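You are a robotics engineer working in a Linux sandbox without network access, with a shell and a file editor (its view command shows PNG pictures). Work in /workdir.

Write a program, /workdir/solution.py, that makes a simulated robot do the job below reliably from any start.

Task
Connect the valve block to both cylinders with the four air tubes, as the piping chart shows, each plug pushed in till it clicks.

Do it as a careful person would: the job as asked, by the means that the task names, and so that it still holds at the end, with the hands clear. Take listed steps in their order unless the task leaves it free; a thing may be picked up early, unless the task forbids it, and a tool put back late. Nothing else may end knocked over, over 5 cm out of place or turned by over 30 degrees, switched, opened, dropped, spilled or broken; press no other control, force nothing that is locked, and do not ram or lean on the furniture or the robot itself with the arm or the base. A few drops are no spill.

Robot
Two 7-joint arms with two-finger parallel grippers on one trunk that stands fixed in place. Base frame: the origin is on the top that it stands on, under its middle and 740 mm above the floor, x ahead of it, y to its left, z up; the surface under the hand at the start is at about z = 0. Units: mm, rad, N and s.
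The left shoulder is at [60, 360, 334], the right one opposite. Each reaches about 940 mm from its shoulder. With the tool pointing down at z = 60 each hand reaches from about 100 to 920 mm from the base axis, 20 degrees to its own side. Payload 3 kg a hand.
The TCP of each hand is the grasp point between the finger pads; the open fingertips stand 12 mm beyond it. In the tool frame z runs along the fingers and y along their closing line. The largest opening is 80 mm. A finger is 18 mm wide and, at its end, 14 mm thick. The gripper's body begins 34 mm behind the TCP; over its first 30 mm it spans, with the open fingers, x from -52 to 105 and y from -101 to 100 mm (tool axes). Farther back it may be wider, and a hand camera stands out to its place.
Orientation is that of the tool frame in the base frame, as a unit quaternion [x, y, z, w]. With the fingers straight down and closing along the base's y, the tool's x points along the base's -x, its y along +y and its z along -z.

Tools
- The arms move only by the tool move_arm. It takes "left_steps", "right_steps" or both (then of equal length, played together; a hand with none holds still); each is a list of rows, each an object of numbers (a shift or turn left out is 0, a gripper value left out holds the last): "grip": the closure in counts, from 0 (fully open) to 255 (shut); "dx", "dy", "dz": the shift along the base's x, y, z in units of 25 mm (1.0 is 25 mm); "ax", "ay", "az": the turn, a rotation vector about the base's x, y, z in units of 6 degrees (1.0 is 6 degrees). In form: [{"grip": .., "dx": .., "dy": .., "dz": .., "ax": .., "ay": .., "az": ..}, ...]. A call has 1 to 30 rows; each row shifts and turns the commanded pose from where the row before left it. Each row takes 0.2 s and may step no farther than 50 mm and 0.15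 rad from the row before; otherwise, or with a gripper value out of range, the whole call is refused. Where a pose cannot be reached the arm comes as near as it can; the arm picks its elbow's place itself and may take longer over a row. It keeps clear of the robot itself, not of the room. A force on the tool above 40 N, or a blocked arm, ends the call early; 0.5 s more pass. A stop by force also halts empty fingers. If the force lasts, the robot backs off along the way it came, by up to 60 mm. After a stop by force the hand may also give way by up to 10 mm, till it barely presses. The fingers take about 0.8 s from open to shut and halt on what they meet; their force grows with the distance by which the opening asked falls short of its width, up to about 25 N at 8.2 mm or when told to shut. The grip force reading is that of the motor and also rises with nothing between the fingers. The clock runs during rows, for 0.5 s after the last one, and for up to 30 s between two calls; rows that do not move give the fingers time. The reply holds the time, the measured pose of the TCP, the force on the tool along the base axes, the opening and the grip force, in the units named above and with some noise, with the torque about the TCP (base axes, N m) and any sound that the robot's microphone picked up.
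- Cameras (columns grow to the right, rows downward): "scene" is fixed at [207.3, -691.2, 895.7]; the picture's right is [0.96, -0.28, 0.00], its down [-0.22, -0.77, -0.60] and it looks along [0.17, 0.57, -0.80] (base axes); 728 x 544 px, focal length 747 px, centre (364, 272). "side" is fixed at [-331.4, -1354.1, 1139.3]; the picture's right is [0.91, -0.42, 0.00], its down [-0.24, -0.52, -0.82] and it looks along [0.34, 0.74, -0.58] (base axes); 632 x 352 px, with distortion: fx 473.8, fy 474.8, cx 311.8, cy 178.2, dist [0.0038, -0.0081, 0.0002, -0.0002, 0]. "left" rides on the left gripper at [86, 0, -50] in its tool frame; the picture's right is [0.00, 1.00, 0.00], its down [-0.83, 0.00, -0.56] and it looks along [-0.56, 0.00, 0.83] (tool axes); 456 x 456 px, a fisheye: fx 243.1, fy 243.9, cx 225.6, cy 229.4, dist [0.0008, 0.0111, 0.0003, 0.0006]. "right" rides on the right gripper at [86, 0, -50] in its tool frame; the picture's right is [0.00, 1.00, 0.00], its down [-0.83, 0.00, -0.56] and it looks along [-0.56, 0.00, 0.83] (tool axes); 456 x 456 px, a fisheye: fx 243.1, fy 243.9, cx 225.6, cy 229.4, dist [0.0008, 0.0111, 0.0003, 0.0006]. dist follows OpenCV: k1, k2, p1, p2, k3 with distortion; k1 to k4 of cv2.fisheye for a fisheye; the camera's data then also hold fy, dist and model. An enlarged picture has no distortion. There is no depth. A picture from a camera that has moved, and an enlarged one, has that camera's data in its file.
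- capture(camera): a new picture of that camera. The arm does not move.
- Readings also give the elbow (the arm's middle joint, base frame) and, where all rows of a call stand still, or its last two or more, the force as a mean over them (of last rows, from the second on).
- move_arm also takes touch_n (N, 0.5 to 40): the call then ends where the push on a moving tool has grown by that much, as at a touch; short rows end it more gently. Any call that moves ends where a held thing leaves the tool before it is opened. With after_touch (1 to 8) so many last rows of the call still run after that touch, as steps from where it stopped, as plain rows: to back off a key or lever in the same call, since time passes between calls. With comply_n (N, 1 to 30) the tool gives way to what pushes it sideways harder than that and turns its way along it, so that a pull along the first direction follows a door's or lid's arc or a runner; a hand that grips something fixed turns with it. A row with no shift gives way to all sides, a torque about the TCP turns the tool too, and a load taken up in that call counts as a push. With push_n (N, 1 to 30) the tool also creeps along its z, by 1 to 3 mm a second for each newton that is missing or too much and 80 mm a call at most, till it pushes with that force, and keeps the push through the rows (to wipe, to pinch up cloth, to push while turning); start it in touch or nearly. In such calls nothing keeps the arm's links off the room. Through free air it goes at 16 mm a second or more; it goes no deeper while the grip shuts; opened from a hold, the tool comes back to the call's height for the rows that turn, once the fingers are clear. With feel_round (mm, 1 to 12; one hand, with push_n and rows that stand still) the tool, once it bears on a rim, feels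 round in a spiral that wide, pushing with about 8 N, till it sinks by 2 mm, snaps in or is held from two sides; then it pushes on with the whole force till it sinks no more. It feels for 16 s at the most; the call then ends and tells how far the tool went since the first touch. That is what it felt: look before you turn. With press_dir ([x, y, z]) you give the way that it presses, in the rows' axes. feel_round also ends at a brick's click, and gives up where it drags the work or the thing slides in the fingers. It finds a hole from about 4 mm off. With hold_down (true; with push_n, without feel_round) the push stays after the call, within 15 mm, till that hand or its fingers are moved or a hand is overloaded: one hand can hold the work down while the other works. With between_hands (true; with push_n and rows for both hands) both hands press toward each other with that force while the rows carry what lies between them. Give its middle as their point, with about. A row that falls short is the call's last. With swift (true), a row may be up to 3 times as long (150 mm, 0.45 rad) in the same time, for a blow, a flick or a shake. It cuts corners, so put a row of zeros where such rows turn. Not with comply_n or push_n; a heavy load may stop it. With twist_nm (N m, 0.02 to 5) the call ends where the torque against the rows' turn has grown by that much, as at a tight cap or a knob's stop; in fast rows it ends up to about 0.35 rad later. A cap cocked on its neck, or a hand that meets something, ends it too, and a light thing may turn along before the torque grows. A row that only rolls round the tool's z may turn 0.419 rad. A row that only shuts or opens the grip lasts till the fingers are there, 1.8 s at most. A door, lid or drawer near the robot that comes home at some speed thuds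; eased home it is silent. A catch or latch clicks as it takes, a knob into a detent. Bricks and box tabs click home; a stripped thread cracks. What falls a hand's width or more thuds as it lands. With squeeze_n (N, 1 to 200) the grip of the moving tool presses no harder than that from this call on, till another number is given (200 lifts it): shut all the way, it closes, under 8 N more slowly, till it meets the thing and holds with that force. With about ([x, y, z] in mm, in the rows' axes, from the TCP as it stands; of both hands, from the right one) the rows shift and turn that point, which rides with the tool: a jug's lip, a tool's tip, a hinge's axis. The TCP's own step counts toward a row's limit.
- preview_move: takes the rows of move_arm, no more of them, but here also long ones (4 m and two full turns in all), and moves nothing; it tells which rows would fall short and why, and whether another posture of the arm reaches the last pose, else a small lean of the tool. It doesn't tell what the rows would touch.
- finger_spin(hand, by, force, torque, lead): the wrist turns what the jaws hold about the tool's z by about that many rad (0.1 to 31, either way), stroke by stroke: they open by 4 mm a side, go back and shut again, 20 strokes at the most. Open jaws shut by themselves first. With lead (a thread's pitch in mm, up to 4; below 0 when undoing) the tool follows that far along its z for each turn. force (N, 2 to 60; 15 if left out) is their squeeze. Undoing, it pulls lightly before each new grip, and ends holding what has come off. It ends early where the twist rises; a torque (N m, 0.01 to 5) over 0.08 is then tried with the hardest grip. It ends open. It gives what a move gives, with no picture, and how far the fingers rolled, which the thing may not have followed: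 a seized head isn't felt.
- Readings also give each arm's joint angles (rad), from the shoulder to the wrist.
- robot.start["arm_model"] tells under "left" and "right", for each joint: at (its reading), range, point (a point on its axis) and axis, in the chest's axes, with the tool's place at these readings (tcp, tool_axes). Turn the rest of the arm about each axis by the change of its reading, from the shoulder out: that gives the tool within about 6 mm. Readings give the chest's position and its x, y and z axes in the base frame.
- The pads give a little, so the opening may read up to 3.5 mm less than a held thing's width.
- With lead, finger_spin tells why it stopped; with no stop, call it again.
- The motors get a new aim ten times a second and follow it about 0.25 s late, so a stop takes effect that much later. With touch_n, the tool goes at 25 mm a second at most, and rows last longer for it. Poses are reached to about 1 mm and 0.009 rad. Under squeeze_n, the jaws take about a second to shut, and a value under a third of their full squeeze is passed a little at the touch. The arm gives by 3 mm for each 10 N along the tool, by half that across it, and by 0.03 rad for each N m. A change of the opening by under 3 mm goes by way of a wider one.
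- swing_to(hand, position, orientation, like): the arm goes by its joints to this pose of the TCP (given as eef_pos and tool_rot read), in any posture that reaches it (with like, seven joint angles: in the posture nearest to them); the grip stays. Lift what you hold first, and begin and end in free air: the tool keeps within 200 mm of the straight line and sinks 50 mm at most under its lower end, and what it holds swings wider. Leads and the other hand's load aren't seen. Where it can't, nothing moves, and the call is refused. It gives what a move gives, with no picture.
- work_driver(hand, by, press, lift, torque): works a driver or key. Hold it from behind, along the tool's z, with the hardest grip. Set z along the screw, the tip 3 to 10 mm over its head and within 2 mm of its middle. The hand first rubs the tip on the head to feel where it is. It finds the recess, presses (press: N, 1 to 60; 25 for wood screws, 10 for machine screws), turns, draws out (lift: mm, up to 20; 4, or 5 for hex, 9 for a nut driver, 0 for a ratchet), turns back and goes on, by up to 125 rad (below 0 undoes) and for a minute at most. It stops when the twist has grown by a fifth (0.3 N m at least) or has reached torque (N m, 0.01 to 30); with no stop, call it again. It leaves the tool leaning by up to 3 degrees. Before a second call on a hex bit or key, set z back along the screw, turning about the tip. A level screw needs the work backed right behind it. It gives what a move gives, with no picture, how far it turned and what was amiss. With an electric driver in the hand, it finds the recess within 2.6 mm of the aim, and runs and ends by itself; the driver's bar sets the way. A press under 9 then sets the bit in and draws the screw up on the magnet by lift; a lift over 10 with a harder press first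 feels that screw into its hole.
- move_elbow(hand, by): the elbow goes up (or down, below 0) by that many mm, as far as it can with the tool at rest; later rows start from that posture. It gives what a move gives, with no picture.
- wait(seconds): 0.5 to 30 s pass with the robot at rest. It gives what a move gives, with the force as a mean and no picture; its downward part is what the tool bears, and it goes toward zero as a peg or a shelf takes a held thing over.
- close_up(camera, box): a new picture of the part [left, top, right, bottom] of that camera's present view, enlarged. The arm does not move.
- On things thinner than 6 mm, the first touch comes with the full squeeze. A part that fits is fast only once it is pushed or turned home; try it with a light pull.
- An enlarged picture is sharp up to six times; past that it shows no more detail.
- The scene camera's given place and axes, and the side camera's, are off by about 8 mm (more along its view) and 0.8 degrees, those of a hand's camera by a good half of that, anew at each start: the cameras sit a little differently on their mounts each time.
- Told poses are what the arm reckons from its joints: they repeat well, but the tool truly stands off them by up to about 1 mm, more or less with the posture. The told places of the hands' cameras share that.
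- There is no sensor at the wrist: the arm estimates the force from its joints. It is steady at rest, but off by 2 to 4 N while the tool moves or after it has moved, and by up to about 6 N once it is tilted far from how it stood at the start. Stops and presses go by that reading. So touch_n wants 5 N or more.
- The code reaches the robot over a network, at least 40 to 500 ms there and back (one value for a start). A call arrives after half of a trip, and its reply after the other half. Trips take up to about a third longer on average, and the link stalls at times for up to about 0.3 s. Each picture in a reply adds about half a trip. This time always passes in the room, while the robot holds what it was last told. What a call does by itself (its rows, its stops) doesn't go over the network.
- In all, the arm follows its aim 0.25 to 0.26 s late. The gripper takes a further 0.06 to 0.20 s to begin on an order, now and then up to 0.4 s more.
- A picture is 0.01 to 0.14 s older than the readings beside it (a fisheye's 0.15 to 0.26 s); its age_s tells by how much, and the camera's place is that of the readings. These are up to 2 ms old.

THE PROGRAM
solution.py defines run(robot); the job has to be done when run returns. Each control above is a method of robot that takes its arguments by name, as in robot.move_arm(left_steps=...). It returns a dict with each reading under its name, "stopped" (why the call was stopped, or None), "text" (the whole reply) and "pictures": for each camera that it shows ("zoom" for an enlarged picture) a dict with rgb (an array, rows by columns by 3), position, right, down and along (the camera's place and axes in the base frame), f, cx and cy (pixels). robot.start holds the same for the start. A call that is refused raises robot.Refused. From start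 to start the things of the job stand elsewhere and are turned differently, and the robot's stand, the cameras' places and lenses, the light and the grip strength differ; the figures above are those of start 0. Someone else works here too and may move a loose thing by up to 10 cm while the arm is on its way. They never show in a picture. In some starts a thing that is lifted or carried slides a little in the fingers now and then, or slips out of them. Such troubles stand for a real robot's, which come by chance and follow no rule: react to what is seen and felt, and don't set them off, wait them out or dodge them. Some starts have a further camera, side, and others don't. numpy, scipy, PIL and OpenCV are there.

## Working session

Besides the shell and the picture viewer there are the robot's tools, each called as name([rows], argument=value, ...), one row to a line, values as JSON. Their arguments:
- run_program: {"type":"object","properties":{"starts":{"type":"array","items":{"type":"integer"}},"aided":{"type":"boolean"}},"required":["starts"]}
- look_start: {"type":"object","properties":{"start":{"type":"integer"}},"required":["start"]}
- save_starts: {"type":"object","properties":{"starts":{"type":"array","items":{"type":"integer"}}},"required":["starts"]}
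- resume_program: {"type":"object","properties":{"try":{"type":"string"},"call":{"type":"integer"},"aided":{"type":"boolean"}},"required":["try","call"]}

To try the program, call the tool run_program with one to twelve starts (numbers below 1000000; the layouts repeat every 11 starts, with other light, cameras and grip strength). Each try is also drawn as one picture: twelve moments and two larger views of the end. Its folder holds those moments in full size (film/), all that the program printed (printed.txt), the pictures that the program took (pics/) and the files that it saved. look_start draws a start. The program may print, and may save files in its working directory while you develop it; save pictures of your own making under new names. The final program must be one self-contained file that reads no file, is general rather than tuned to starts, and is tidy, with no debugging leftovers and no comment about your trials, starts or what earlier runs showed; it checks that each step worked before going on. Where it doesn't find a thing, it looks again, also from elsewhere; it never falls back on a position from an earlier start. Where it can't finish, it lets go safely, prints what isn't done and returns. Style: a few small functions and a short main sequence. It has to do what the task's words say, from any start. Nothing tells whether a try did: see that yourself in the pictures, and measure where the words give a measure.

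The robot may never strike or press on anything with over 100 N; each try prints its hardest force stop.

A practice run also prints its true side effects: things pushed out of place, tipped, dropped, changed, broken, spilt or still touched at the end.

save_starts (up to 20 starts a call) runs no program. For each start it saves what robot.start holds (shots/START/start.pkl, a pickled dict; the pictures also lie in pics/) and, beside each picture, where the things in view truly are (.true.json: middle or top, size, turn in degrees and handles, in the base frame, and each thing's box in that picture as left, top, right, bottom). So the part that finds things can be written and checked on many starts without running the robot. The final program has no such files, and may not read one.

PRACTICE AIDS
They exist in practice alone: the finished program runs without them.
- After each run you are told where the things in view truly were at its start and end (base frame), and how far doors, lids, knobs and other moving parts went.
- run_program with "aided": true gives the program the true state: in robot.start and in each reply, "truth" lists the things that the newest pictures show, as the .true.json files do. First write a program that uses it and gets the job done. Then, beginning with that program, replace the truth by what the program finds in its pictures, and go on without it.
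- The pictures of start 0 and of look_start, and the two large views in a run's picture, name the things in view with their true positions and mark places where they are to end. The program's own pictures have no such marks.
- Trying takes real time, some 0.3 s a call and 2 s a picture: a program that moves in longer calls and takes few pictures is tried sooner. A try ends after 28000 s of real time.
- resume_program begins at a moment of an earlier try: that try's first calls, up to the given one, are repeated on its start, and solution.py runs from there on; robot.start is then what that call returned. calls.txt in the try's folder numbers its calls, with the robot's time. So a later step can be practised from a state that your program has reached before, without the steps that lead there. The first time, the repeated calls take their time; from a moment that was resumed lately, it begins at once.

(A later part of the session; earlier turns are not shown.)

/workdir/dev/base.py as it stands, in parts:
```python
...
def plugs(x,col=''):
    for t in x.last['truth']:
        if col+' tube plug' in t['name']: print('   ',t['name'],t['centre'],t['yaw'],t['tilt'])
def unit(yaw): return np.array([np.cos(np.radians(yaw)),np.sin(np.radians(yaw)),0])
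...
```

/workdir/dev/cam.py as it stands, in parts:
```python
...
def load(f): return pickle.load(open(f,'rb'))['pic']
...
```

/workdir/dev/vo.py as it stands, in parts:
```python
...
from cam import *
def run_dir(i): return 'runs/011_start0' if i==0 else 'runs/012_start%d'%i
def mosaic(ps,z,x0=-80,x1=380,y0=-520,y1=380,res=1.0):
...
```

View /workdir/v/m.png

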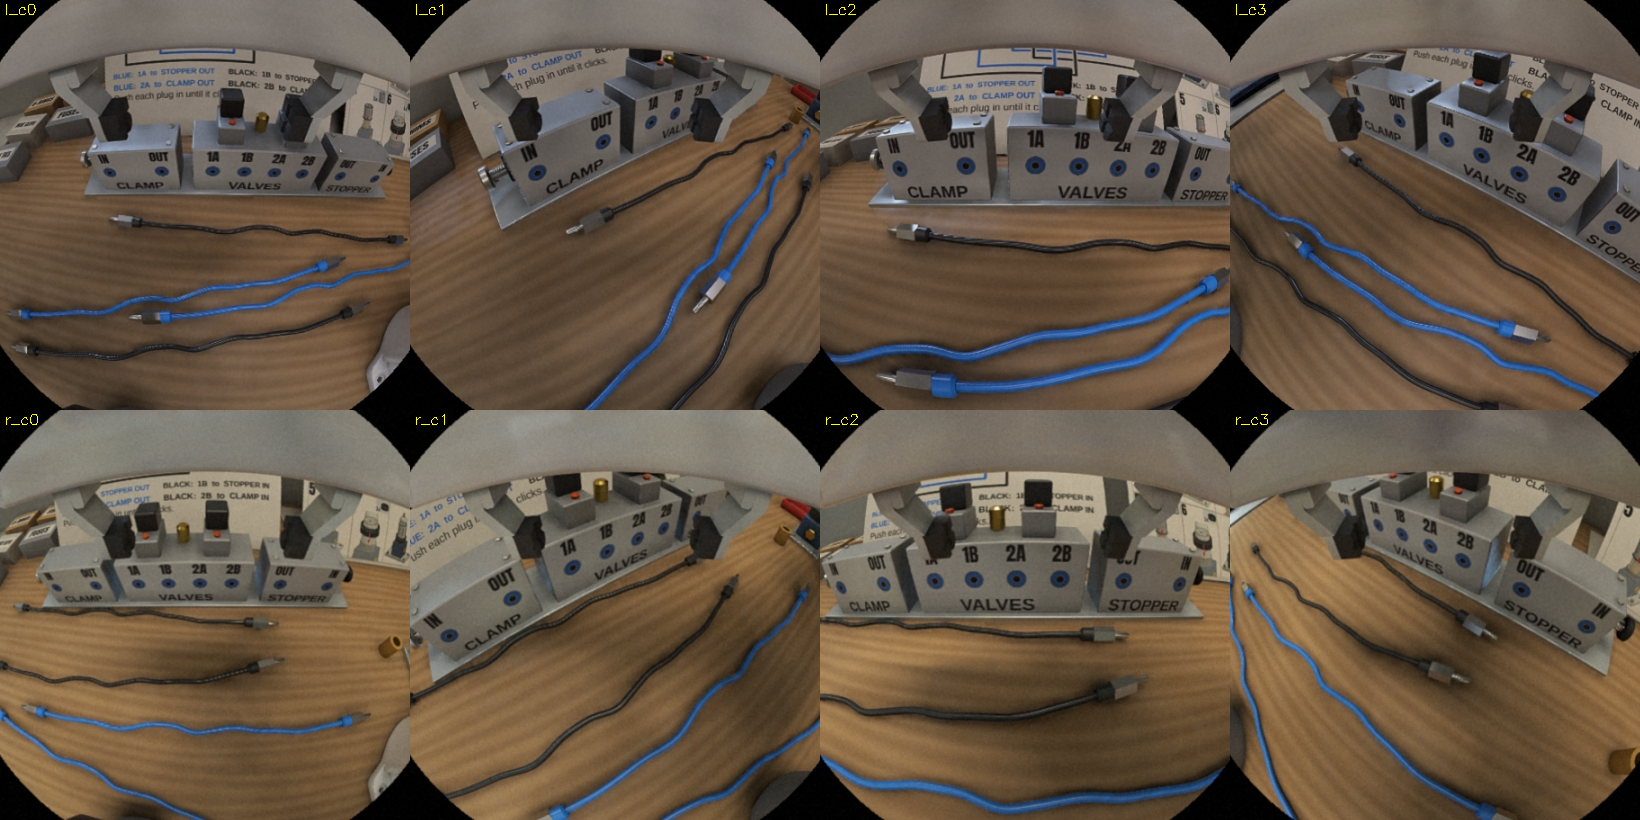

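```bash
cd /workdir; mkdir -p src; cat > src/a_head.py <<'E'
"""Connect the valve block to both cylinders with the four air tubes."""
import itertools

import cv2
import numpy as np
from scipy.optimize import least_squares
from scipy.spatial.transform import Rotation

# The piping chart, and each port's place along the block's face (mm, to the left).
CHART = {"blue": [("1A", "STOPPER OUT"), ("CLAMP OUT", "2A")],
         "black": [("1B", "STOPPER IN"), ("CLAMP IN", "2B")]}
PORTS = {"CLAMP IN": 196, "CLAMP OUT": 124, "1A": 60, "1B": 20, "2A": -20, "2B": -60,
         "STOPPER OUT": -124, "STOPPER IN": -196}
PORT_HEIGHT = 45.0
UP = np.array([0.0, 0.0, 1.0])


def heading(yaw):
    """Level unit vector(s) at an angle in degrees."""
    a = np.radians(yaw)
    return np.stack([np.cos(a), np.sin(a), np.zeros_like(a)], -1)


def bearing(v):
    return np.degrees(np.arctan2(v[..., 1], v[..., 0]))


def wrap(angle):
    return (angle + 180) % 360 - 180


E
cat > src/b_cam.py <<'E'
# ---------------------------------------------------------------- cameras and the block

class View:
    """A picture and its camera, corrected by the error of its mount (shift, turn)."""

    def __init__(self, picture, mount=np.zeros(6)):
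        self.picture = picture
        axes = np.array([picture[k] for k in ("right", "down", "along")], float)
        self.position = np.asarray(picture["position"], float) + mount[:3] @ axes
        self.axes = Rotation.from_rotvec(mount[3:]).as_matrix() @ axes

    def pixel(self, points):
        p = self.picture
        c = (points - self.position) @ self.axes.T
        if p.get("model") == "fisheye":
            r = np.maximum(np.hypot(c[..., 0], c[..., 1]), 1e-9)
            a = np.arctan2(r, c[..., 2])
            scale = a * np.polyval([*p["dist"][::-1], 1], a * a) / r
        else:
            scale = 1 / np.maximum(c[..., 2], 1e-3)
        return np.stack([p["cx"] + p["f"] * c[..., 0] * scale,
                         p["cy"] + p.get("fy", p["f"]) * c[..., 1] * scale], -1)

    def sample(self, points):
        """Colours at a grid of points, and how far inside the picture each one lies."""
        uv = self.pixel(points).astype(np.float32)
        rgb = np.asarray(self.picture["rgb"], np.float32)
        size = np.array(rgb.shape[1::-1]) - 1
        inside = np.minimum(uv, size - uv).min(-1)
        colours = cv2.remap(rgb, uv[..., 0], uv[..., 1], cv2.INTER_LINEAR,
                            borderMode=cv2.BORDER_REPLICATE)
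        return colours + 4, inside

    def onto(self, points, z):
        """Where the lines of sight through these points meet the height z."""
        rays = points - self.position
        return self.position + rays * (z - self.position[2]) / rays[..., 2:]


class Block:
    """The face with the eight ports: the middle of their row, and the way into them."""

    def __init__(self, pose):
        self.pose = np.array(pose, float)
        self.middle, self.yaw = self.pose[:3], self.pose[3]
        self.inward, self.left = heading(self.yaw), heading(self.yaw + 90)

    def port(self, name):
        return self.middle + PORTS[name] * self.left

    def local(self, points):
        """Depth behind the face, place along it and height over the table."""
        d = points - self.middle
        return np.stack([d @ self.inward, d @ self.left, d[..., 2] + PORT_HEIGHT], -1)


def grid(xs, ys, z):
    return np.stack(np.broadcast_arrays(xs[:, None], ys[None, :], float(z)), -1)


def blur(image, sigma):
    return cv2.GaussianBlur(image, (0, 0), sigma)


def blueness(rgb):
    return np.log(rgb[..., 2] / rgb[..., 0])


def radius_map(half, step=1.0):
    span = np.arange(-half, half + step / 2, step)
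    return np.hypot(*np.meshgrid(span, span))


def find_block(view):
    """The pose at which all eight ports fall on blue spots, or None."""
    xs, ys = np.arange(150.0, 560), np.arange(-600.0, 600)
    blue = blur(blueness(view.sample(grid(xs, ys, PORT_HEIGHT))[0]), 3)
    around = cv2.dilate(blue, (np.abs(radius_map(17) - 16) < 1).astype(np.uint8))
    spots = cv2.dilate(np.clip(blue - around, 0, 0.2), np.ones((5, 5)))
    best, pose = 0.7, None
    for yaw in np.arange(-30, 30.5, 0.5):
        shifts = [np.round(-s * heading(yaw + 90)[:2]).astype(int) for s in PORTS.values()]
        total = blur(sum(np.roll(spots, shift, (0, 1)) for shift in shifts), 1.5)
        i, j = np.unravel_index(total.argmax(), total.shape)
        if total[i, j] > best:
            best, pose = total[i, j], [xs[i], ys[j], PORT_HEIGHT, yaw]
    return pose and Block(pose)


def find_ring(view, block, name, reach):
    """The pixel at the middle of a port's blue ring, or None where it isn't seen."""
    step = 0.4
    span = np.arange(-12 - reach, 12 + reach + step / 2, step)
    patch = block.port(name) + span[:, None, None] * UP + span[None, :, None] * block.left
    rgb, inside = view.sample(patch)
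    ring = blur((np.abs(radius_map(12, step) - 6) < 2.6).astype(np.float32), 1.2 / step)
    match = cv2.matchTemplate(blur(blueness(rgb), 1), ring, cv2.TM_CCOEFF_NORMED)
    i, j = np.unravel_index(match.argmax(), match.shape)
    if inside.min() < 0 or match[i, j] < 0.7 or min(i, j) == 0 or max(i, j) == len(match) - 1:
        return None
    weight = np.maximum(match - 0.93 * match[i, j], 0)
    middle = len(ring) // 2
    centres = patch[middle:middle + len(match), middle:middle + len(match)]
    return view.pixel((centres * weight[..., None]).sum((0, 1)) / weight.sum())


def calibrate(pictures, block):
    """Fit the block's pose and the camera's mount to the rings seen from several sides."""
    mount = np.zeros(6)
    for reach in (14, 4):
        seen = [(p, name, find_ring(View(p, mount), block, name, reach))
                for p in pictures for name in PORTS]
        seen = [s for s in seen if s[2] is not None]
        if len(seen) < 14:
            return None

        def misfit(x):
            pixels = [View(p, x[4:]).pixel(Block(x[:4]).port(n)) - uv for p, n, uv in seen]
            return np.r_[np.ravel(pixels) / 0.4, x[4:7] / 5, x[7:] / 0.012, (x[2] - PORT_HEIGHT) / 3]

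        x = least_squares(misfit, np.r_[block.pose, mount], loss="soft_l1", x_scale="jac").x
        block, mount = Block(x[:4]), x[4:]
    if np.median(np.abs(misfit(x))) > 2:
        return None
    return block, mount


E
cat > dev/t_cal.py <<'E'
import pickle,sys,time
exec(open('src/a_head.py').read()+open('src/b_cam.py').read().replace("    if np.median(np.abs(misfit(x))) > 2:","    print('   n',len(seen),'rms px',np.round(np.sqrt(np.mean(misfit(x)[:-7]**2))*0.4,2),np.round(np.abs(misfit(x)[:-7]).max()*0.4,2),end=' ')\n    if np.median(np.abs(misfit(x))) > 2:"))
np.set_printoptions(precision=2,suppress=True,linewidth=160)
def rd(i): return 'runs/011_start0' if i==0 else 'runs/012_start%d'%i
L=lambda f: pickle.load(open(f,'rb'))['pic']
out={}
for i in range(11):
    for h in 'lr':
        t=time.time()
        top=L(rd(i)+'/%s_top.pkl'%h)
        b=find_block(View(top))
        ps=[top]+[L(rd(i)+'/%s_c%d.pkl'%(h,k)) for k in range(4)]
        b2,m=calibrate(ps,b)
        out[i,h]=(b2.pose,m)
        print(i,h,b.pose,b2.pose,m[:3],np.degrees(m[3:]),'%.1f'%(time.time()-t))
pickle.dump(out,open('dev/cal.pkl','wb'))
E
python dev/t_cal.py
```

```text
   n 35 rms px 0.11 0.25 0 l [323. -37.  45.   0.] [323.51 -39.16  45.54   0.09] [-2.35  0.21  6.67] [0.35 0.02 0.02] 1.2
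   n 36 rms px 0.09 0.25 0 r [327. -43.  45.   0.] [324.69 -39.87  46.14   0.12] [ 2.6  -3.78 -6.42] [ 0.35  0.04 -0.08] 0.9
   n 35 rms px 0.14 0.48 1 l [329.  -40.   45.    0.5] [326.2  -38.94  46.4    0.17] [-1.   -2.07 12.96] [ 0.37 -0.13 -0.22] 0.9
   n 36 rms px 0.12 0.52 1 r [322. -39.  45.   0.] [325.7  -39.52  48.06  -0.13] [-1.15  7.76  1.83] [-0.35  0.13 -0.14] 1.1
   n 38 rms px 0.13 0.39 2 l [321. -38.  45.   0.] [325.1  -40.37  44.31   0.02] [ 0.23  4.2  -3.94] [-0.05  0.25 -0.14] 1.2
   n 37 rms px 0.11 0.42 2 r [329. -46.  45.  -1.] [324.82 -41.18  46.14  -0.04] [ 2.41 -2.67 -0.85] [-0.02 -0.41  0.63] 0.9
   n 34 rms px 0.13 0.54 3 l [ 329. -139.   45.    0.] [ 324.08 -140.21   44.92    0.1 ] [ 0.67 -4.57 -1.2 ] [0.15 0.13 0.04] 1.1
   n 34 rms px 0.17 0.41 3 r [ 323. -135.   45.    0.] [ 323.89 -140.42   45.9    -0.07] [-4.11  1.58 -3.2 ] [-0.03  0.12  0.08] 1.0
   n 37 rms px 0.14 0.41 4 l [329. -47.  45.   0.] [325.12 -39.05  45.55   0.22] [ 3.9  -2.43  2.66] [ 0.   -0.3   0.37] 1.0
   n 36 rms px 0.06 0.2 4 r [321. -37.  45.   0.] [324.02 -39.72  46.82   0.08] [-1.25  3.75 -7.  ] [-0.1   0.21 -0.09] 1.2
   n 37 rms px 0.13 0.56 5 l [323. -39.  45.   0.] [325.35 -39.93  43.93   0.41] [-2.33  1.73 -4.95] [-0.04 -0.02  0.38] 1.3
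   n 36 rms px 0.12 0.39 5 r [322.  -41.   45.   -0.5] [324.86 -39.66  45.05   0.07] [-4.69  2.77  2.57] [ 0.04 -0.52  0.37] 1.3
   n 34 rms px 0.14 0.45 6 l [ 321. -135.   45.    0.] [ 324.55 -140.47   44.82    0.07] [-1.41 -1.55 -6.01] [0.53 0.09 0.24] 1.3
   n 35 rms px 0.15 0.4 6 r [ 317.  -145.    45.    -0.5] [ 324.73 -139.89   46.6     0.19] [-0.66  6.46  1.11] [ 0.19 -0.62  0.42] 1.3
   n 36 rms px 0.13 0.33 7 l [324.  -45.   45.   -0.5] [324.74 -40.16  45.52   0.23] [-0.91 -0.24 -1.97] [ 0.1  -0.53  0.77] 1.3
   n 37 rms px 0.1 0.27 7 r [322. -41.  45.   0.] [325.28 -39.4   46.48  -0.02] [  1.23   3.44 -10.08] [-0.11 -0.05  0.03] 1.4
   n 37 rms px 0.11 0.39 8 l [326. -48.  45.   0.] [323.9  -40.41  45.     0.08] [ 7.11  0.08 -2.2 ] [-0.31  0.05  0.06] 1.1
   n 37 rms px 0.12 0.33 8 r [321. -53.  45.   0.] [324.48 -40.45  45.57   0.17] [ 4.21  2.13 -6.25] [ 0.15 -0.99 -0.02] 1.0
   n 37 rms px 0.11 0.35 9 l [320. -43.  45.   0.] [325.03 -39.89  44.07   0.18] [0.46 0.09 1.65] [ 0.67 -0.1   0.36] 1.2
   n 37 rms px 0.11 0.3 9 r [318.  -43.   45.   -0.5] [325.28 -39.41  45.33   0.08] [ 2.66 -0.31 -6.33] [ 0.95 -0.01  0.69] 1.2
   n 36 rms px 0.09 0.43 10 l [324.  -38.   45.   -0.5] [325.48 -40.21  44.23   0.1 ] [ 0.43 -0.13 -8.41] [0.13 0.5  0.3 ] 1.2
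   n 35 rms px 0.11 0.29 10 r [325. -42.  45.   0.] [325.07 -39.86  45.85   0.09] [-2.97  1.01  4.72] [ 0.1  -0.45  0.37] 1.3
```

```bash
cd /workdir; sed -i 's|(x\[2\] - PORT_HEIGHT) / 3\]|(x[2] - PORT_HEIGHT) / 0.5]|' src/b_cam.py; python dev/t_cal.py | awk '{print $5,$6,$7,$8,$9,$14,$15,$16,$17,$18}' | head -4
cat > dev/t_col.py <<'E'
import pickle,sys,time
exec(open('src/a_head.py').read()+open('src/b_cam.py').read())
np.set_printoptions(precision=2,suppress=True,linewidth=160)
def rd(i): return 'runs/011_start0' if i==0 else 'runs/012_start%d'%i
L=lambda f: pickle.load(open(f,'rb'))['pic']
cal=pickle.load(open('dev/cal.pkl','rb'))
xs,ys=np.arange(340.,-40,-1),np.arange(330.,-480,-1)
rows=[]
for i,h in [(0,'l'),(6,'l'),(7,'l'),(1,'r')]:
    G=grid(xs,ys,5)
    F=np.zeros(G.shape,np.float32);best=np.zeros(G.shape[:2])
    for k in range(3):
        v=View(L(rd(i)+'/%s_z%d.pkl'%(h,k)),cal[i,h][1])
        rgb,ins=v.sample(G)
        lg=np.log(rgb)
        f=np.stack([np.log(rgb.mean(-1)),lg[...,2]-lg[...,0],lg[...,1]-(lg[...,0]+lg[...,2])/2],-1)
        med=np.median(f[(ins>0)&(G[...,0]>100)&(G[...,0]<310)&(np.abs(G[...,1])<330)],0)
        print(i,h,k,med)
        f-=med
        m=ins>best; F[m]=f[m]; best[m]=ins[m]
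    a=np.clip(128+F[...,0]*100,0,255); b=np.clip(60+F[...,1]*100,0,255)
    rows.append(np.hstack([cv2.applyColorMap(a.astype(np.uint8),cv2.COLORMAP_TURBO),cv2.applyColorMap(b.astype(np.uint8),cv2.COLORMAP_TURBO)]))
bar=cv2.applyColorMap(np.tile(np.linspace(0,255,1620).astype(np.uint8),(30,1)),cv2.COLORMAP_TURBO)
for v in range(0,256,20): cv2.putText(bar,'%.1f/%.1f'%((v-128)/100,(v-60)/100),(int(v/255*1620),20),0,0.5,(255,255,255),1)
cv2.imwrite('v/o.png',np.vstack(rows+[bar]))
E
python dev/t_col.py
```

```text
0.11 0.24 0 l [323. -39.17 45.19 0.1 ] [-2.37
0.1 0.25 0 r [327. -39.87 45.47 0.13] [ 2.56
0.14 0.45 1 l [329. -38.99 45.62 0.19] [-1.1 -2.78
0.14 0.48 1 r [322. -39.53 47.19 -0.1 ] [-1.2
0 l 0 [ 5.04 -0.45  0.05]
0 l 1 [ 4.82 -0.45  0.04]
0 l 2 [ 4.97 -0.45  0.05]
6 l 0 [ 4.44 -0.55  0.02]
6 l 1 [ 4.46 -0.49  0.02]
6 l 2 [ 4.35 -0.48  0.02]
7 l 0 [ 4.88 -0.57  0.08]
7 l 1 [ 4.61 -0.53  0.07]
7 l 2 [ 4.64 -0.5   0.07]
1 r 0 [ 4.91 -0.52  0.06]
1 r 1 [ 4.91 -0.46  0.05]
1 r 2 [ 5.06 -0.42  0.06]
```

View /workdir/v/o.png

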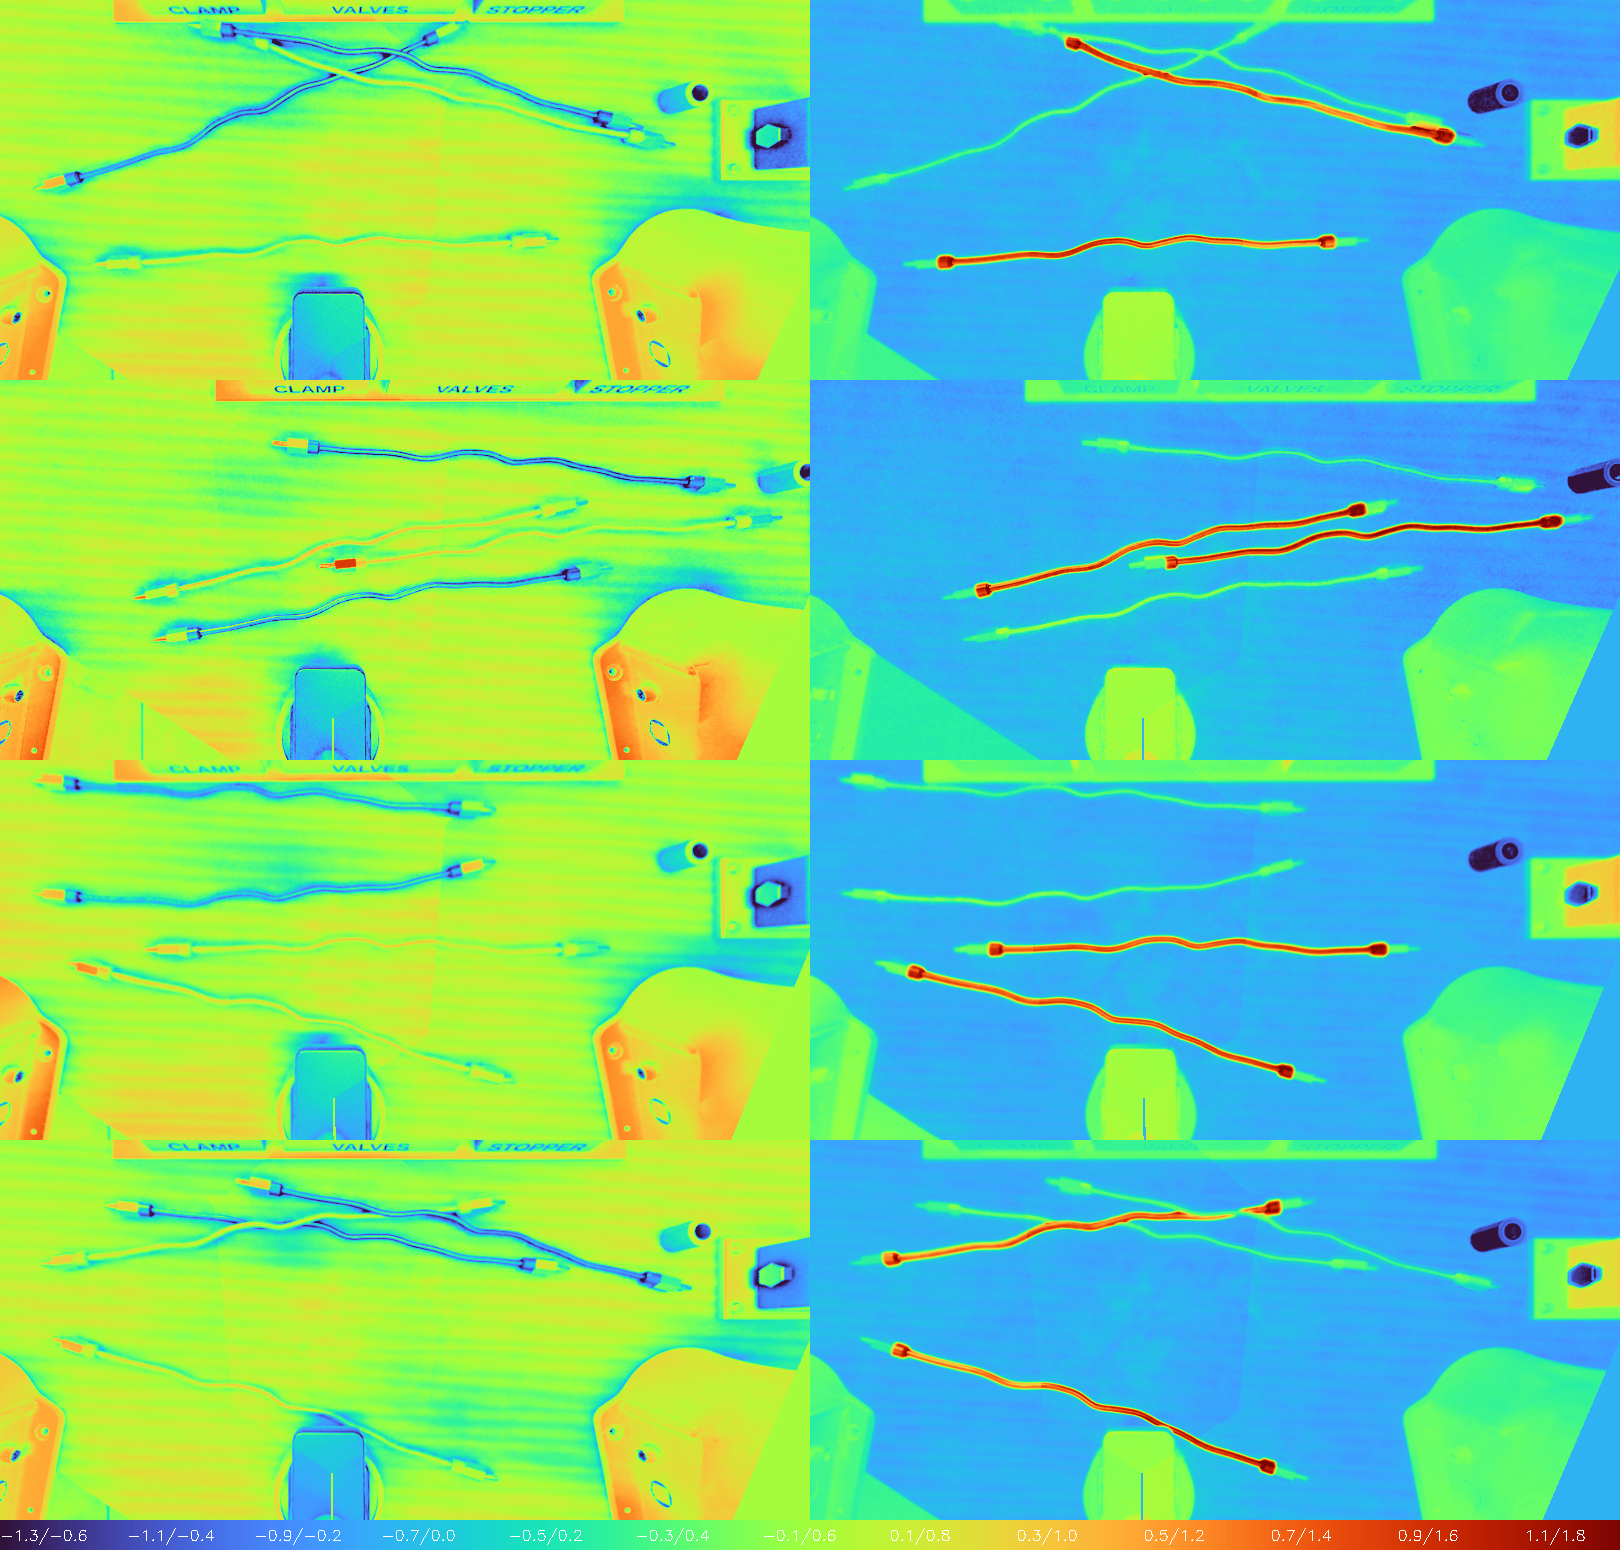

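```bash
cd /workdir; cat > src/c_map.py <<'E'
# ---------------------------------------------------------------- plugs and tubes

TUBE_LENGTH = 372.0     # between the collars
STRIDE = 4.0            # spacing of the points of a traced tube
COLLAR_OUT = 33.0       # how far a seated plug's collar ends from the face


def ramp(value, low, high):
    return np.clip((value - low) / (high - low), 0, 1)


class Map:
    """What lies at height z, seen from above, at one pixel a millimetre."""

    def __init__(self, views, z, low, high):
        self.eye, self.low, self.z = views[0], np.array(low, float), z
        self.points = grid(np.arange(low[0], high[0]), np.arange(low[1], high[1]), z)
        tone = np.zeros(self.points.shape[:2] + (2,), np.float32)
        best = np.zeros(tone.shape[:2])
        for view in views:
            rgb, inside = view.sample(self.points)
            part = np.stack([np.log(rgb.mean(-1)), blueness(rgb)], -1)
            warm = (inside > 0) & (part[..., 1] < np.percentile(part[inside > 0, 1], 50))
            tone[inside > best] = (part - np.median(part[warm], 0))[inside > best]
            best = np.maximum(best, inside)
        self.seen = best > 0
        table = (self.seen & (np.abs(blur(tone[..., 1], 2)) < 0.15)).astype(np.float32)
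        tone -= blur(tone * table[..., None], 20) / (blur(table, 20)[..., None] + 0.02)
        light, blue = np.moveaxis(blur(tone, 0.8), -1, 0)
        self.brass = ramp(-blue, 0.2, 0.4)
        self.layers = {"light": light, "blue": ramp(blue, 0.6, 1.0),
                       "filled": np.maximum(ramp(blue, 0.06, 0.24), ramp(-light, 0.5, 0.8))}
        self.layers["black"] = (ramp(-light, 0.25, 0.6) * ramp(blue, 0.0, 0.15)
                                * (1 - self.layers["blue"]))
        self.layers["filled"][~self.seen] = 1

    def at(self, layer, points):
        return map_coordinates(self.layers[layer], np.moveaxis(points[..., :2] - self.low, -1, 0),
                               order=1, mode="nearest")

    def plug_score(self, colour, rear, yaw):
        """How well a plug fits whose collar ends at rear and whose tip points along yaw."""
        along, across = heading(yaw)[..., None, :], heading(yaw + 90)[..., None, :]

        def mean(layer, ahead, aside):
            s, t = np.array(list(itertools.product(ahead, aside))).T[..., None]
            return self.at(layer, rear[..., None, :] + s * along + t * across).mean(-1)

        def flanks(layer, ahead, aside):
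            a, b = mean(layer, ahead, [aside]), mean(layer, ahead, [-aside])
            return 0.7 * np.minimum(a, b) + 0.3 * np.maximum(a, b)

        collar = mean(colour, (2, 6, 10), (-4.5, -1.5, 1.5, 4.5))
        body = mean("filled", (16, 22, 28), (-4.5, 0, 4.5))
        neck = mean(colour, (-4, -9, -14), (-1.5, 1.5)) - flanks(colour, (-3, -6, -9), 5.5)
        stem = mean("filled", (36, 41), (0,)) - flanks("filled", (38, 43, 48), 7)
        metal = 1 - mean(colour, (15, 19, 24), (-3, 0, 3))
        alone = 1 - flanks("filled", (6, 16, 26), 11)
        return collar * body * (0.3 * neck + 0.15 * stem + 0.35 * metal + 0.2 * alone)

    def refine(self, colour, rear, yaw):
        for step in (2, 1, 0.4):
            moves = np.array(list(itertools.product((-2, -1, 0, 1, 2), repeat=3))) * step
            rears, yaws = rear + moves * [1, 1, 0], yaw + 2 * moves[:, 2]
            scores = self.plug_score(colour, rears, yaws)
            weight = np.maximum(scores - scores.max() + 0.02, 0)
            rear, yaw = np.average(rears, 0, weight), np.average(yaws, 0, weight)
        return End(rear, yaw, scores.max())

    def plugs(self, colour, allowed):
        """The likeliest loose plugs of one colour, best first."""
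        cores = blur(self.layers[colour], 3)
        peaks = (cores > 0.55) & (cores > cv2.dilate(cores, np.ones((9, 9))) - 0.04) & allowed
        middles = self.points[::2, ::2][peaks[::2, ::2]][:, None]
        yaws = np.arange(0.0, 360, 10) + np.zeros(middles.shape[:1] + (1,))
        rears = middles - 6 * heading(yaws)
        scores = self.plug_score(colour, rears, yaws)
        found = []
        while len(found) < 10 and scores.size and scores.max() > 0.2:
            best = np.unravel_index(scores.argmax(), scores.shape)
            found.append(self.refine(colour, rears[best], yaws[best]))
            scores[(np.linalg.norm(rears - found[-1].rear, axis=-1) < 14)
                   & (np.abs(wrap(yaws - found[-1].yaw)) < 75)] = 0
            scores[best] = 0
        return found

    def trace(self, colour, start, ends):
        """Follow a tube from one end. Gives {end reached or None: (cost, points)}."""
        turns = np.array([0, -3, 3, -7, 7, -13, 13.0])
        place, yaw, cost = start.rear[None], np.array([start.yaw + 180.0]), np.zeros(1)
        history, arrivals = [], {}

        def arrive(end, costs):
            i = costs.argmin()
            if costs[i] < arrivals.get(end, (1e3,))[0]:
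                arrivals[end] = costs[i], len(history), i

        for n in range(1, int(1.2 * TUBE_LENGTH / STRIDE)):
            parent = np.repeat(np.arange(len(yaw)), len(turns))
            turn = np.tile(turns, len(yaw))
            yaw = yaw[parent] + turn
            place = place[parent] + STRIDE * heading(yaw - turn / 2)
            cost = cost[parent] + (turn / 9) ** 2 + self.at("off " + colour, place)
            order = np.argsort(cost)
            cell = np.round(np.c_[place[order, :2] / 1.5, yaw[order] % 360 / 6]) @ [1e6, 1e2, 1]
            keep = order[np.sort(np.unique(cell, return_index=True)[1])[:1200]]
            place, yaw, cost = place[keep], yaw[keep], cost[keep]
            history.append((place, parent[keep]))
            for end in [None, *ends] if n * STRIDE > 0.8 * TUBE_LENGTH else []:
                raised = sum(bool(e and e.port) for e in (start, end))
                length = ((n * STRIDE - TUBE_LENGTH * (1 + 0.045 * raised)) / (9 + 4 * raised)) ** 2
                if end is None:
                    arrive(None, cost + 20 * length)
                elif end is not start:
                    miss = np.linalg.norm(place - end.rear, axis=-1)
                    arrive(end, cost + length + (miss / 3) ** 2 + (wrap(yaw - end.yaw) / 15) ** 2)
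        paths = {}
        for end, (total, n, i) in arrivals.items():
            points = []
            for places, parents in history[:n][::-1]:
                points.append(places[i])
                i = parents[i]
            paths[end] = total, np.array([start.rear, *points[::-1]])
        return paths


class End:
    """A tube's plug: where its collar ends, the way it points, and the port that it is in."""

    def __init__(self, rear, yaw, score, port=None):
        self.rear, self.yaw, self.score, self.port = rear, wrap(yaw), score, port


class Tube:
    """A tube's middle line from its first end to its second. A hidden end is None."""

    def __init__(self, colour, ends, points, cost):
        self.colour, self.ends, self.points, self.cost = colour, list(ends), points, cost
        self.ports = [e.port for e in ends if e and e.port]


def find_tubes(table, block, colour, plugged):
    """The two tubes of one colour that together explain the map best."""
    clear = block.local(table.points)
    clear = (clear[..., 0] < -6) | (np.abs(clear[..., 1]) > 255)
    hidden = cv2.morphologyEx(table.layers["filled"], cv2.MORPH_OPEN, np.ones((25, 25)))
    own = blur(table.layers[colour] * (1 - hidden) * clear, 1)
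    table.layers["off " + colour] = (1 - own) * (3 - 2.2 * table.layers["filled"]) + 2 * ~clear
    fixed = [End(table.eye.onto(block.port(p) - COLLAR_OUT * block.inward, table.z), block.yaw, 1, p)
             for p in plugged]
    ends = fixed + [e for e in table.plugs(colour, clear & (hidden < 0.7))
                    if all(np.linalg.norm(e.rear - f.rear) > 16 for f in fixed)]
    options = []
    for start in ends:
        for end, (cost, points) in table.trace(colour, start, ends).items():
            gain = sum(200 if e.port else 60 * (e.score - 0.15) for e in (start, end) if e)
            options.append(Tube(colour, (start, end), points, cost - gain))
    options = sorted(options, key=lambda t: t.cost)[:40]

    def joint_cost(pair):
        if {id(e) for e in pair[0].ends if e} & {id(e) for e in pair[1].ends if e}:
            return np.inf
        shared = cdist(pair[0].points, pair[1].points).min(1) < 3
        return pair[0].cost + pair[1].cost + 1.5 * shared.sum()

    pairs = [p for p in itertools.combinations(options, 2) if joint_cost(p) < np.inf]
    return list(min(pairs, key=joint_cost)) if pairs else options[:1]


E
sed -i 's/^from scipy.optimize import least_squares/from scipy.ndimage import map_coordinates\nfrom scipy.optimize import least_squares\nfrom scipy.spatial.distance import cdist/' src/a_head.py
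cat > dev/dbg.py <<'E'
def draw_map(views,table,tubes,extra=(),sc=1.0):
    G=table.points; im=np.zeros(G.shape,np.float32); best=np.zeros(G.shape[:2])
    for v in views:
        rgb,ins=v.sample(G); m=ins>best; im[m]=rgb[m]; best[m]=ins[m]
    im=np.ascontiguousarray(np.clip(im*(150/max(60,np.median(im[best>0].mean(-1))))**0.7,0,255).astype(np.uint8)[::-1,::-1,::-1])
    H,W=im.shape[:2]
    if sc!=1: im=cv2.resize(im,None,fx=sc,fy=sc,interpolation=cv2.INTER_CUBIC)
    def px(p):
        q=np.asarray(p,float)[...,:2]-table.low
        return np.round(np.stack([(W-0.5-q[...,1])*sc-0.5,(H-0.5-q[...,0])*sc-0.5],-1)).astype(np.int32)
    cols=[(0,255,255),(0,255,0),(255,0,255),(0,0,255)]
    for k,t in enumerate(tubes):
        cv2.polylines(im,[px(table.eye.onto(t.points,table.z))],False,cols[k%4],1)
        for e in t.ends:
            if e:
                r=table.eye.onto(e.rear,table.z)
                u,n=heading(e.yaw),heading(e.yaw+90)
                cv2.polylines(im,[px(np.array([r-9*n,r+9*n,r+9*n+32*u,r+48*u,r-9*n+32*u]))],True,cols[k%4],1)
                cv2.putText(im,'%.2f'%e.score,tuple(int(a) for a in px(r)+[0,-12]),0,0.4,cols[k%4],1)
    for poly in extra: cv2.polylines(im,[px(np.array(poly))],False,(255,255,255),1)
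    return im
E
cat > dev/t_map.py <<'E'
import pickle,sys,time
exec(''.join(open(f).read() for f in ['src/a_head.py','src/b_cam.py','src/c_map.py','dev/dbg.py']))
np.set_printoptions(precision=1,suppress=True,linewidth=160)
def rd(i): return 'runs/011_start0' if i==0 else 'runs/012_start%d'%i
L=lambda f: pickle.load(open(f,'rb'))['pic']
cal=pickle.load(open('dev/cal.pkl','rb'))
ims=[]
for i in range(11):
  for h in sys.argv[1]:
    t=time.time()
    block=Block(cal[i,h][0])
    views=[View(L(rd(i)+'/%s_z%d.pkl'%(h,k)),cal[i,h][1]) for k in range(3)]
    table=Map(views,6,(-60,-500),(350,380))
    tubes=sum((find_tubes(table,block,c,[]) for c in CHART),[])
    T=pickle.load(open(rd(i)+'/%s_truth.pkl'%h,'rb'))
    s=''
    for tb in tubes:
        s+=' | %s %.0f'%(tb.colour[:3],tb.cost)
        for e in tb.ends:
            if not e: s+=' none'; continue
            c=e.rear+24*heading(e.yaw)
            d=min((np.array(p['centre'])-c for p in T if p['name']==tb.colour+' tube plug'),key=np.linalg.norm)
            s+=' (%.2f %.0f %.0f)'%(e.score,-d@heading(e.yaw),-d@heading(e.yaw+90))
    print(i,h,'%.1fs'%(time.time()-t),s)
    im=draw_map(views,table,tubes); cv2.putText(im,str(i)+h,(5,25),0,1,(255,255,0),2); ims.append(cv2.resize(im,None,fx=0.75,fy=0.75,interpolation=cv2.INTER_AREA))
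while len(ims)%3: ims.append(ims[0]*0)
cv2.imwrite('v/o.png',np.vstack([np.hstack(ims[k:k+3]) for k in range(0,len(ims),3)]))
E
python dev/t_map.py l
```

```text
0 l 4.1s  | blu -76 (0.84 3 2) (0.83 1 -1) | blu -49 (0.60 1 -2) (0.59 1 -1) | bla -55 (0.87 4 -1) (0.73 -1 3) | bla -9 (0.75 1 -0) none
1 l 4.3s  | blu -72 (0.86 1 5) (0.83 5 -3) | blu -70 (0.74 -0 1) (0.88 4 1) | bla -58 (0.93 2 4) (0.65 1 -4) | bla -38 (0.77 0 5) (0.69 2 -2)
2 l 4.3s  | blu -87 (0.90 1 2) (0.98 2 -2) | blu -75 (0.81 2 4) (0.89 3 -3) | bla -54 (0.55 -2 -1) (0.90 3 3) | bla -29 (0.47 -3 0) (0.93 1 1)
3 l 4.2s  | blu -75 (0.81 1 2) (0.87 3 -1) | blu -74 (0.69 0 0) (0.93 -0 2) | bla -76 (0.89 4 1) (0.89 -0 -2) | bla -45 (0.74 -1 -1) (0.56 5 1)
4 l 4.3s  | blu -87 (1.00 2 -1) (0.89 3 3) | blu -80 (0.91 3 4) (0.85 3 -2) | bla -50 (0.86 3 4) (0.57 -0 -2) | bla -40 (0.93 3 2) (0.49 -4 -1)
5 l 4.4s  | blu -87 (0.85 4 5) (0.99 2 -3) | blu -68 (0.95 3 3) (0.78 0 1) | bla -51 (0.82 3 3) (0.60 -1 0) | bla -44 (0.77 3 5) (0.58 -5 -3)
6 l 4.5s  | blu -75 (0.97 0 -1) (0.70 -1 1) | blu -75 (0.76 1 0) (0.94 4 1) | bla -66 (0.80 5 0) (0.78 0 -3) | bla -44 (0.91 2 1) (0.52 -2 -1)
7 l 4.4s  | blu -86 (0.97 3 1) (0.88 2 0) | blu -85 (0.85 3 1) (1.00 3 -0) | bla -58 (0.93 -0 2) (0.76 -1 -1) | bla -49 (0.76 1 2) (0.94 4 -0)
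8 l 4.5s  | blu -81 (0.82 3 1) (0.93 1 -2) | blu -71 (0.86 3 2) (0.75 2 -1) | bla -58 (0.78 3 -1) (0.68 1 1) | bla -57 (0.74 1 2) (0.74 1 -1)
9 l 4.3s  | blu -61 (0.87 3 7) (0.61 3 -1) | blu -45 (0.44 -21 -2) (0.80 3 -2) | bla -52 (0.66 0 2) (0.70 3 -1) | bla -48 (0.76 2 0) (0.56 0 3)
10 l 4.1s  | blu -88 (0.93 2 -1) (0.96 3 2) | blu -81 (0.89 3 0) (0.87 1 -1) | bla -77 (0.96 3 1) (0.86 1 -3) | bla -67 (0.83 1 -2) (0.85 5 3)
```

View /workdir/v/o.png

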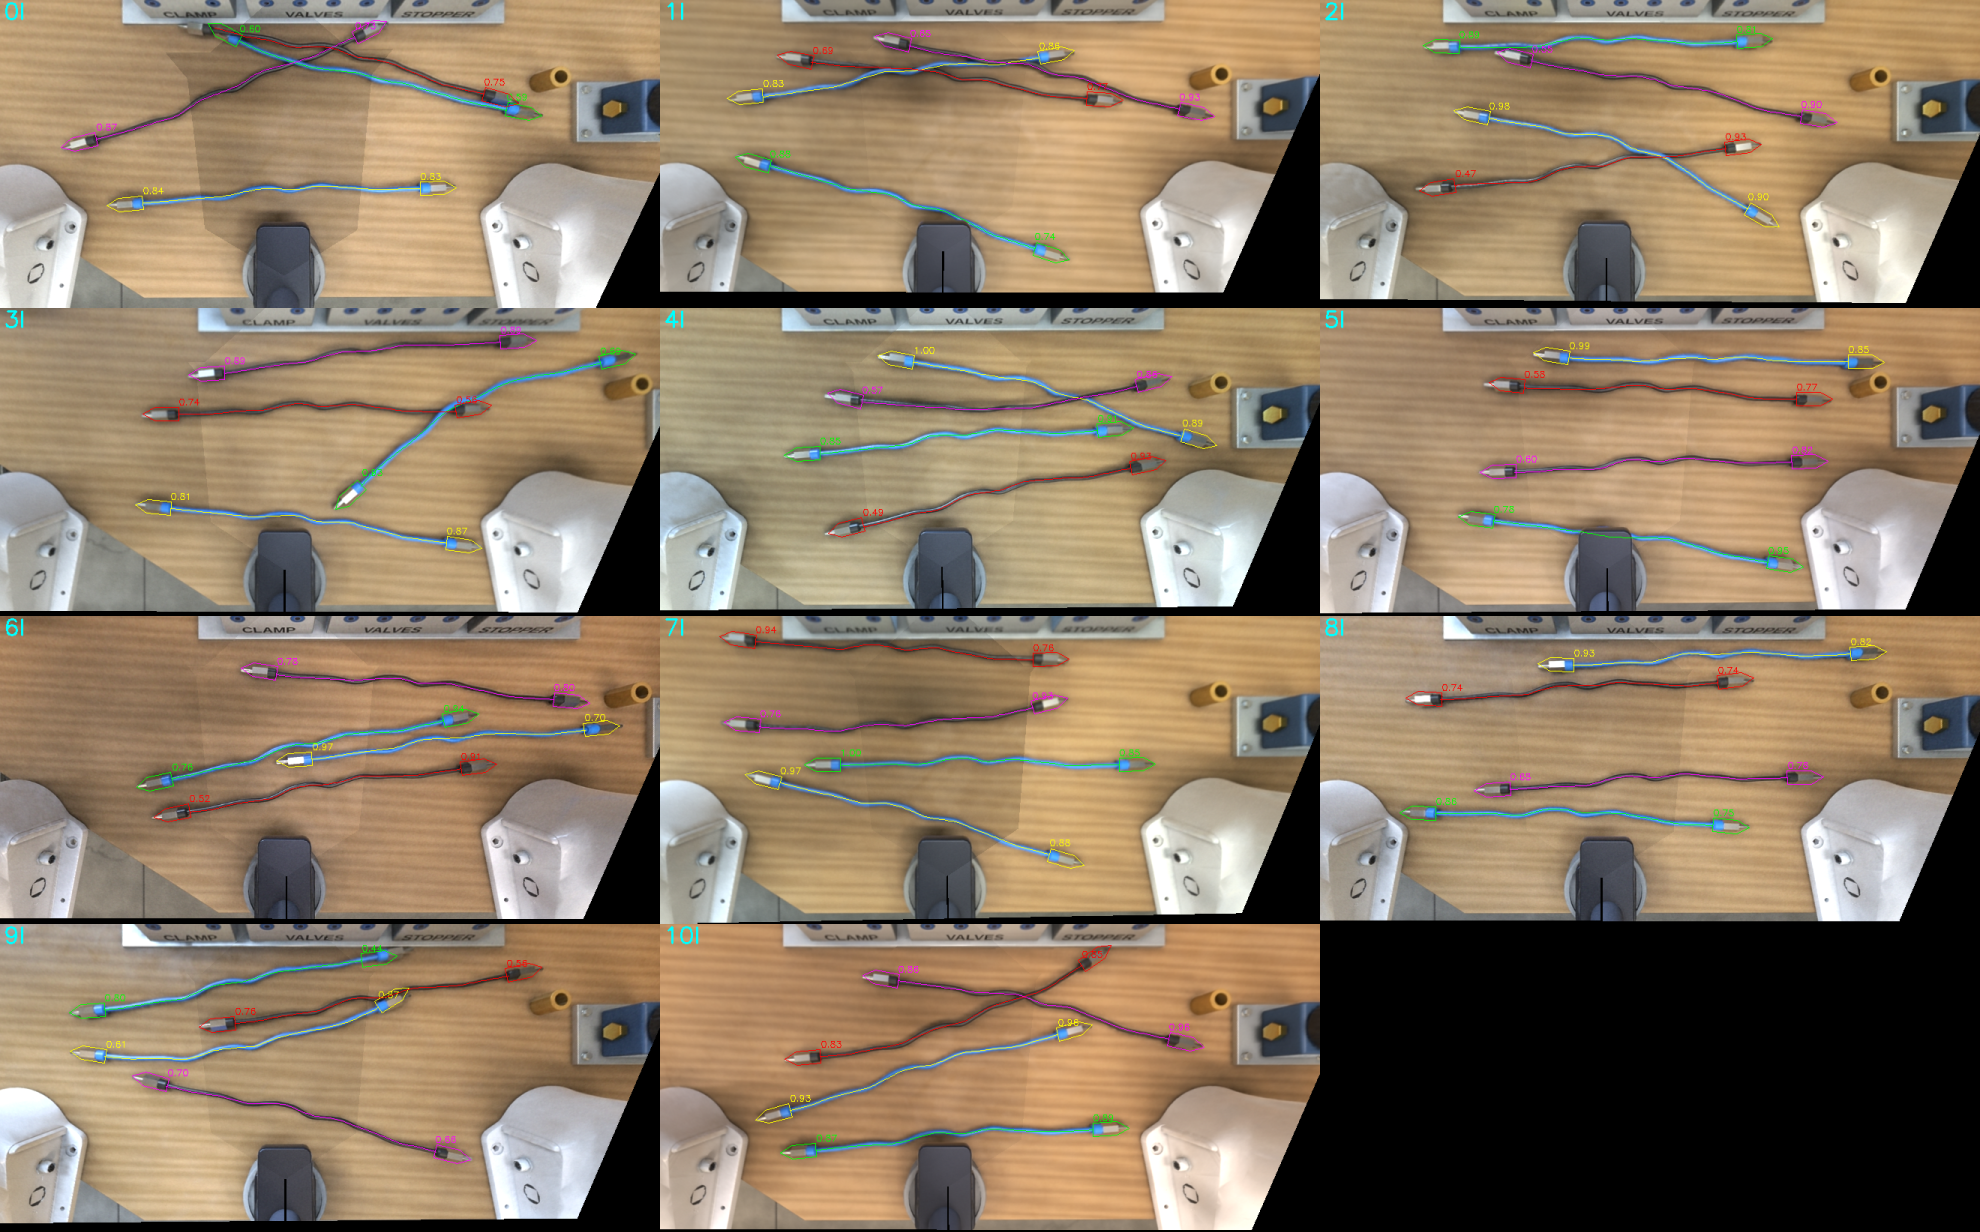

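```bash
cd /workdir; cat > src/d_arm.py <<'E'
# ---------------------------------------------------------------- moving an arm

DOWN = Rotation.from_quat([0, 1, 0, 0])
LOOK = np.array([210.0, 0, 320, 0, -15])
LOOK_JOINTS = [1.0, -0.1, 0.1, 2.3, 0, 1.0, 1.1]
PARK_JOINTS = [-1.05, -0.2, 0, 2.1, 0, 1.24, 0]


def pose(point, yaw, pitch):
    """A tool pose. The fingers lean by pitch toward yaw; the camera is on the other side."""
    return np.array([*point, yaw, pitch], float)


def raised(p, z):
    return np.array([p[0], p[1], z, p[3], p[4]])


def attitude(p):
    return Rotation.from_euler("yz", [-p[4], p[3]], degrees=True) * DOWN


def row(shift=(0, 0, 0), turn=(0, 0, 0)):
    values = [*np.divide(shift, 25), *np.divide(turn, np.radians(6))]
    return dict(zip(("dx", "dy", "dz", "ax", "ay", "az"), map(float, values)))


def closure(opening):
    return int(round(255 * (1 - opening / 80)))


class Arm:
    def __init__(self, robot, name):
        self.robot, self.name, self.side = robot, name, 1 if name == "left" else -1
        self.reply, self.mount, self.block = robot.start, np.zeros(6), None

    def read(self, key):
        return np.array(self.reply[f"{self.name}_{key}"], float)

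    def pose(self):
        turn = Rotation.from_quat(self.read("tool_rot"))
        yaw = bearing(turn.apply([0, 1, 0])) - 90
        middle = -80 * self.side
        lean = turn.apply([0, 0, 1])
        pitch = np.degrees(np.arctan2(lean @ heading(yaw), -lean[2]))
        return pose(self.read("eef_pos"), middle + wrap(yaw - middle), pitch)

    def rows(self, poses, step, turn_step=8.0):
        at, turned = self.pose(), Rotation.from_quat(self.read("tool_rot"))
        rows = []
        for goal in poses:
            d = goal - at
            n = int(max(np.linalg.norm(d[:3]) / step, np.linalg.norm(d[3:]) / turn_step)) + 1
            for p in np.linspace(at, goal, n + 1)[1:]:
                rows.append(row(d[:3] / n, (attitude(p) * turned.inv()).as_rotvec()))
                turned = attitude(p)
            at = goal
        return rows

    def run(self, rows, **options):
        """Play rows. Gives the reason for an early stop, or None."""
        for i in range(0, len(rows), 30):
            self.reply = self.robot.move_arm(**{self.name + "_steps": rows[i:i + 30]}, **options)
            if self.reply["stopped"]:
                break
        return self.reply["stopped"]

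    def go(self, *poses, step=40, **options):
        return self.run(self.rows(poses, step), **options)

    def grip(self, opening):
        self.run([{"grip": closure(opening)}])
        return float(self.read("opening"))

    def can_reach(self, *poses):
        rows = next(r for r in (self.rows(poses, s, s / 3) for s in (60, 90, 135, 200, 400))
                    if len(r) <= 30)
        return "every row is in reach" in self.robot.preview_move(**{self.name + "_steps": rows})["text"]

    def swing(self, goal, joints):
        self.reply = self.robot.swing_to(hand=self.name, position=goal[:3].tolist(),
                                         orientation=attitude(goal).as_quat().tolist(), like=joints)

    def park(self):
        self.swing(pose([310, 790 * self.side, 400], 60 * self.side, 0), PARK_JOINTS)

    def picture(self, box=None):
        if box is None:
            return self.robot.capture(camera=self.name)["pictures"][self.name]
        return self.robot.close_up(camera=self.name, box=box)["pictures"]["zoom"]


E
cat > dev/e10.py <<'E'
import pickle
def run(robot):
    L,R=Arm(robot,'left'),Arm(robot,'right')
    for a in (R,L):
        p=a.pose(); a.go(pose([p[0]-60,p[1],420],0,0))
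    R.park(); L.swing(LOOK,LOOK_JOINTS); L.grip(22)
    print(L.read('joint angles'))
    import os
    k=int(os.getcwd().split('start')[-1]) if 'start' in os.getcwd() else None
    print(os.getcwd())
    out={}
    key=int(abs(robot.start['left_eef_pos'][0]*10))
    Y=list(range(-270,91,30))
    sel=SEL.get(key)
    for yaw in sel:
      for pit in (0,20):
        for x in range(20,301,40):
            for y in range(-400,361,40):
                g=pose([x,y,14],yaw,pit)
                ps=[pose([210,0,220],0,0),pose([210,np.clip(y,-150,150),180],yaw,pit),raised(g,140),g]
                rows=next(r for r in (L.rows(ps,s,s/3) for s in (60,90,135,200,400)) if len(r)<=30)
                out[yaw,pit,x,y]=(len(rows),robot.preview_move(left_steps=rows)['text'])
        pickle.dump(out,open('reach.pkl','wb'))
E
python - <<'E' >> dev/e10.py
import pickle
Y=list(range(-270,91,30))
S={}
for i in range(1,8):
    s=pickle.load(open('/workdir/shots/%d/start.pkl'%i,'rb'))
    S[int(abs(s['left_eef_pos'][0]*10))]=Y[(i-1)*2:i*2]
print('SEL=',S)
E
tail -1 dev/e10.py; cat src/a_head.py src/b_cam.py src/c_map.py src/d_arm.py dev/e10.py > solution.py
```

```text
SEL= {5463: [-270, -240], 5364: [-210, -180], 4835: [-150, -120], 4662: [-90, -60], 4694: [-30, 0], 5584: [30, 60], 5289: [90]}
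```

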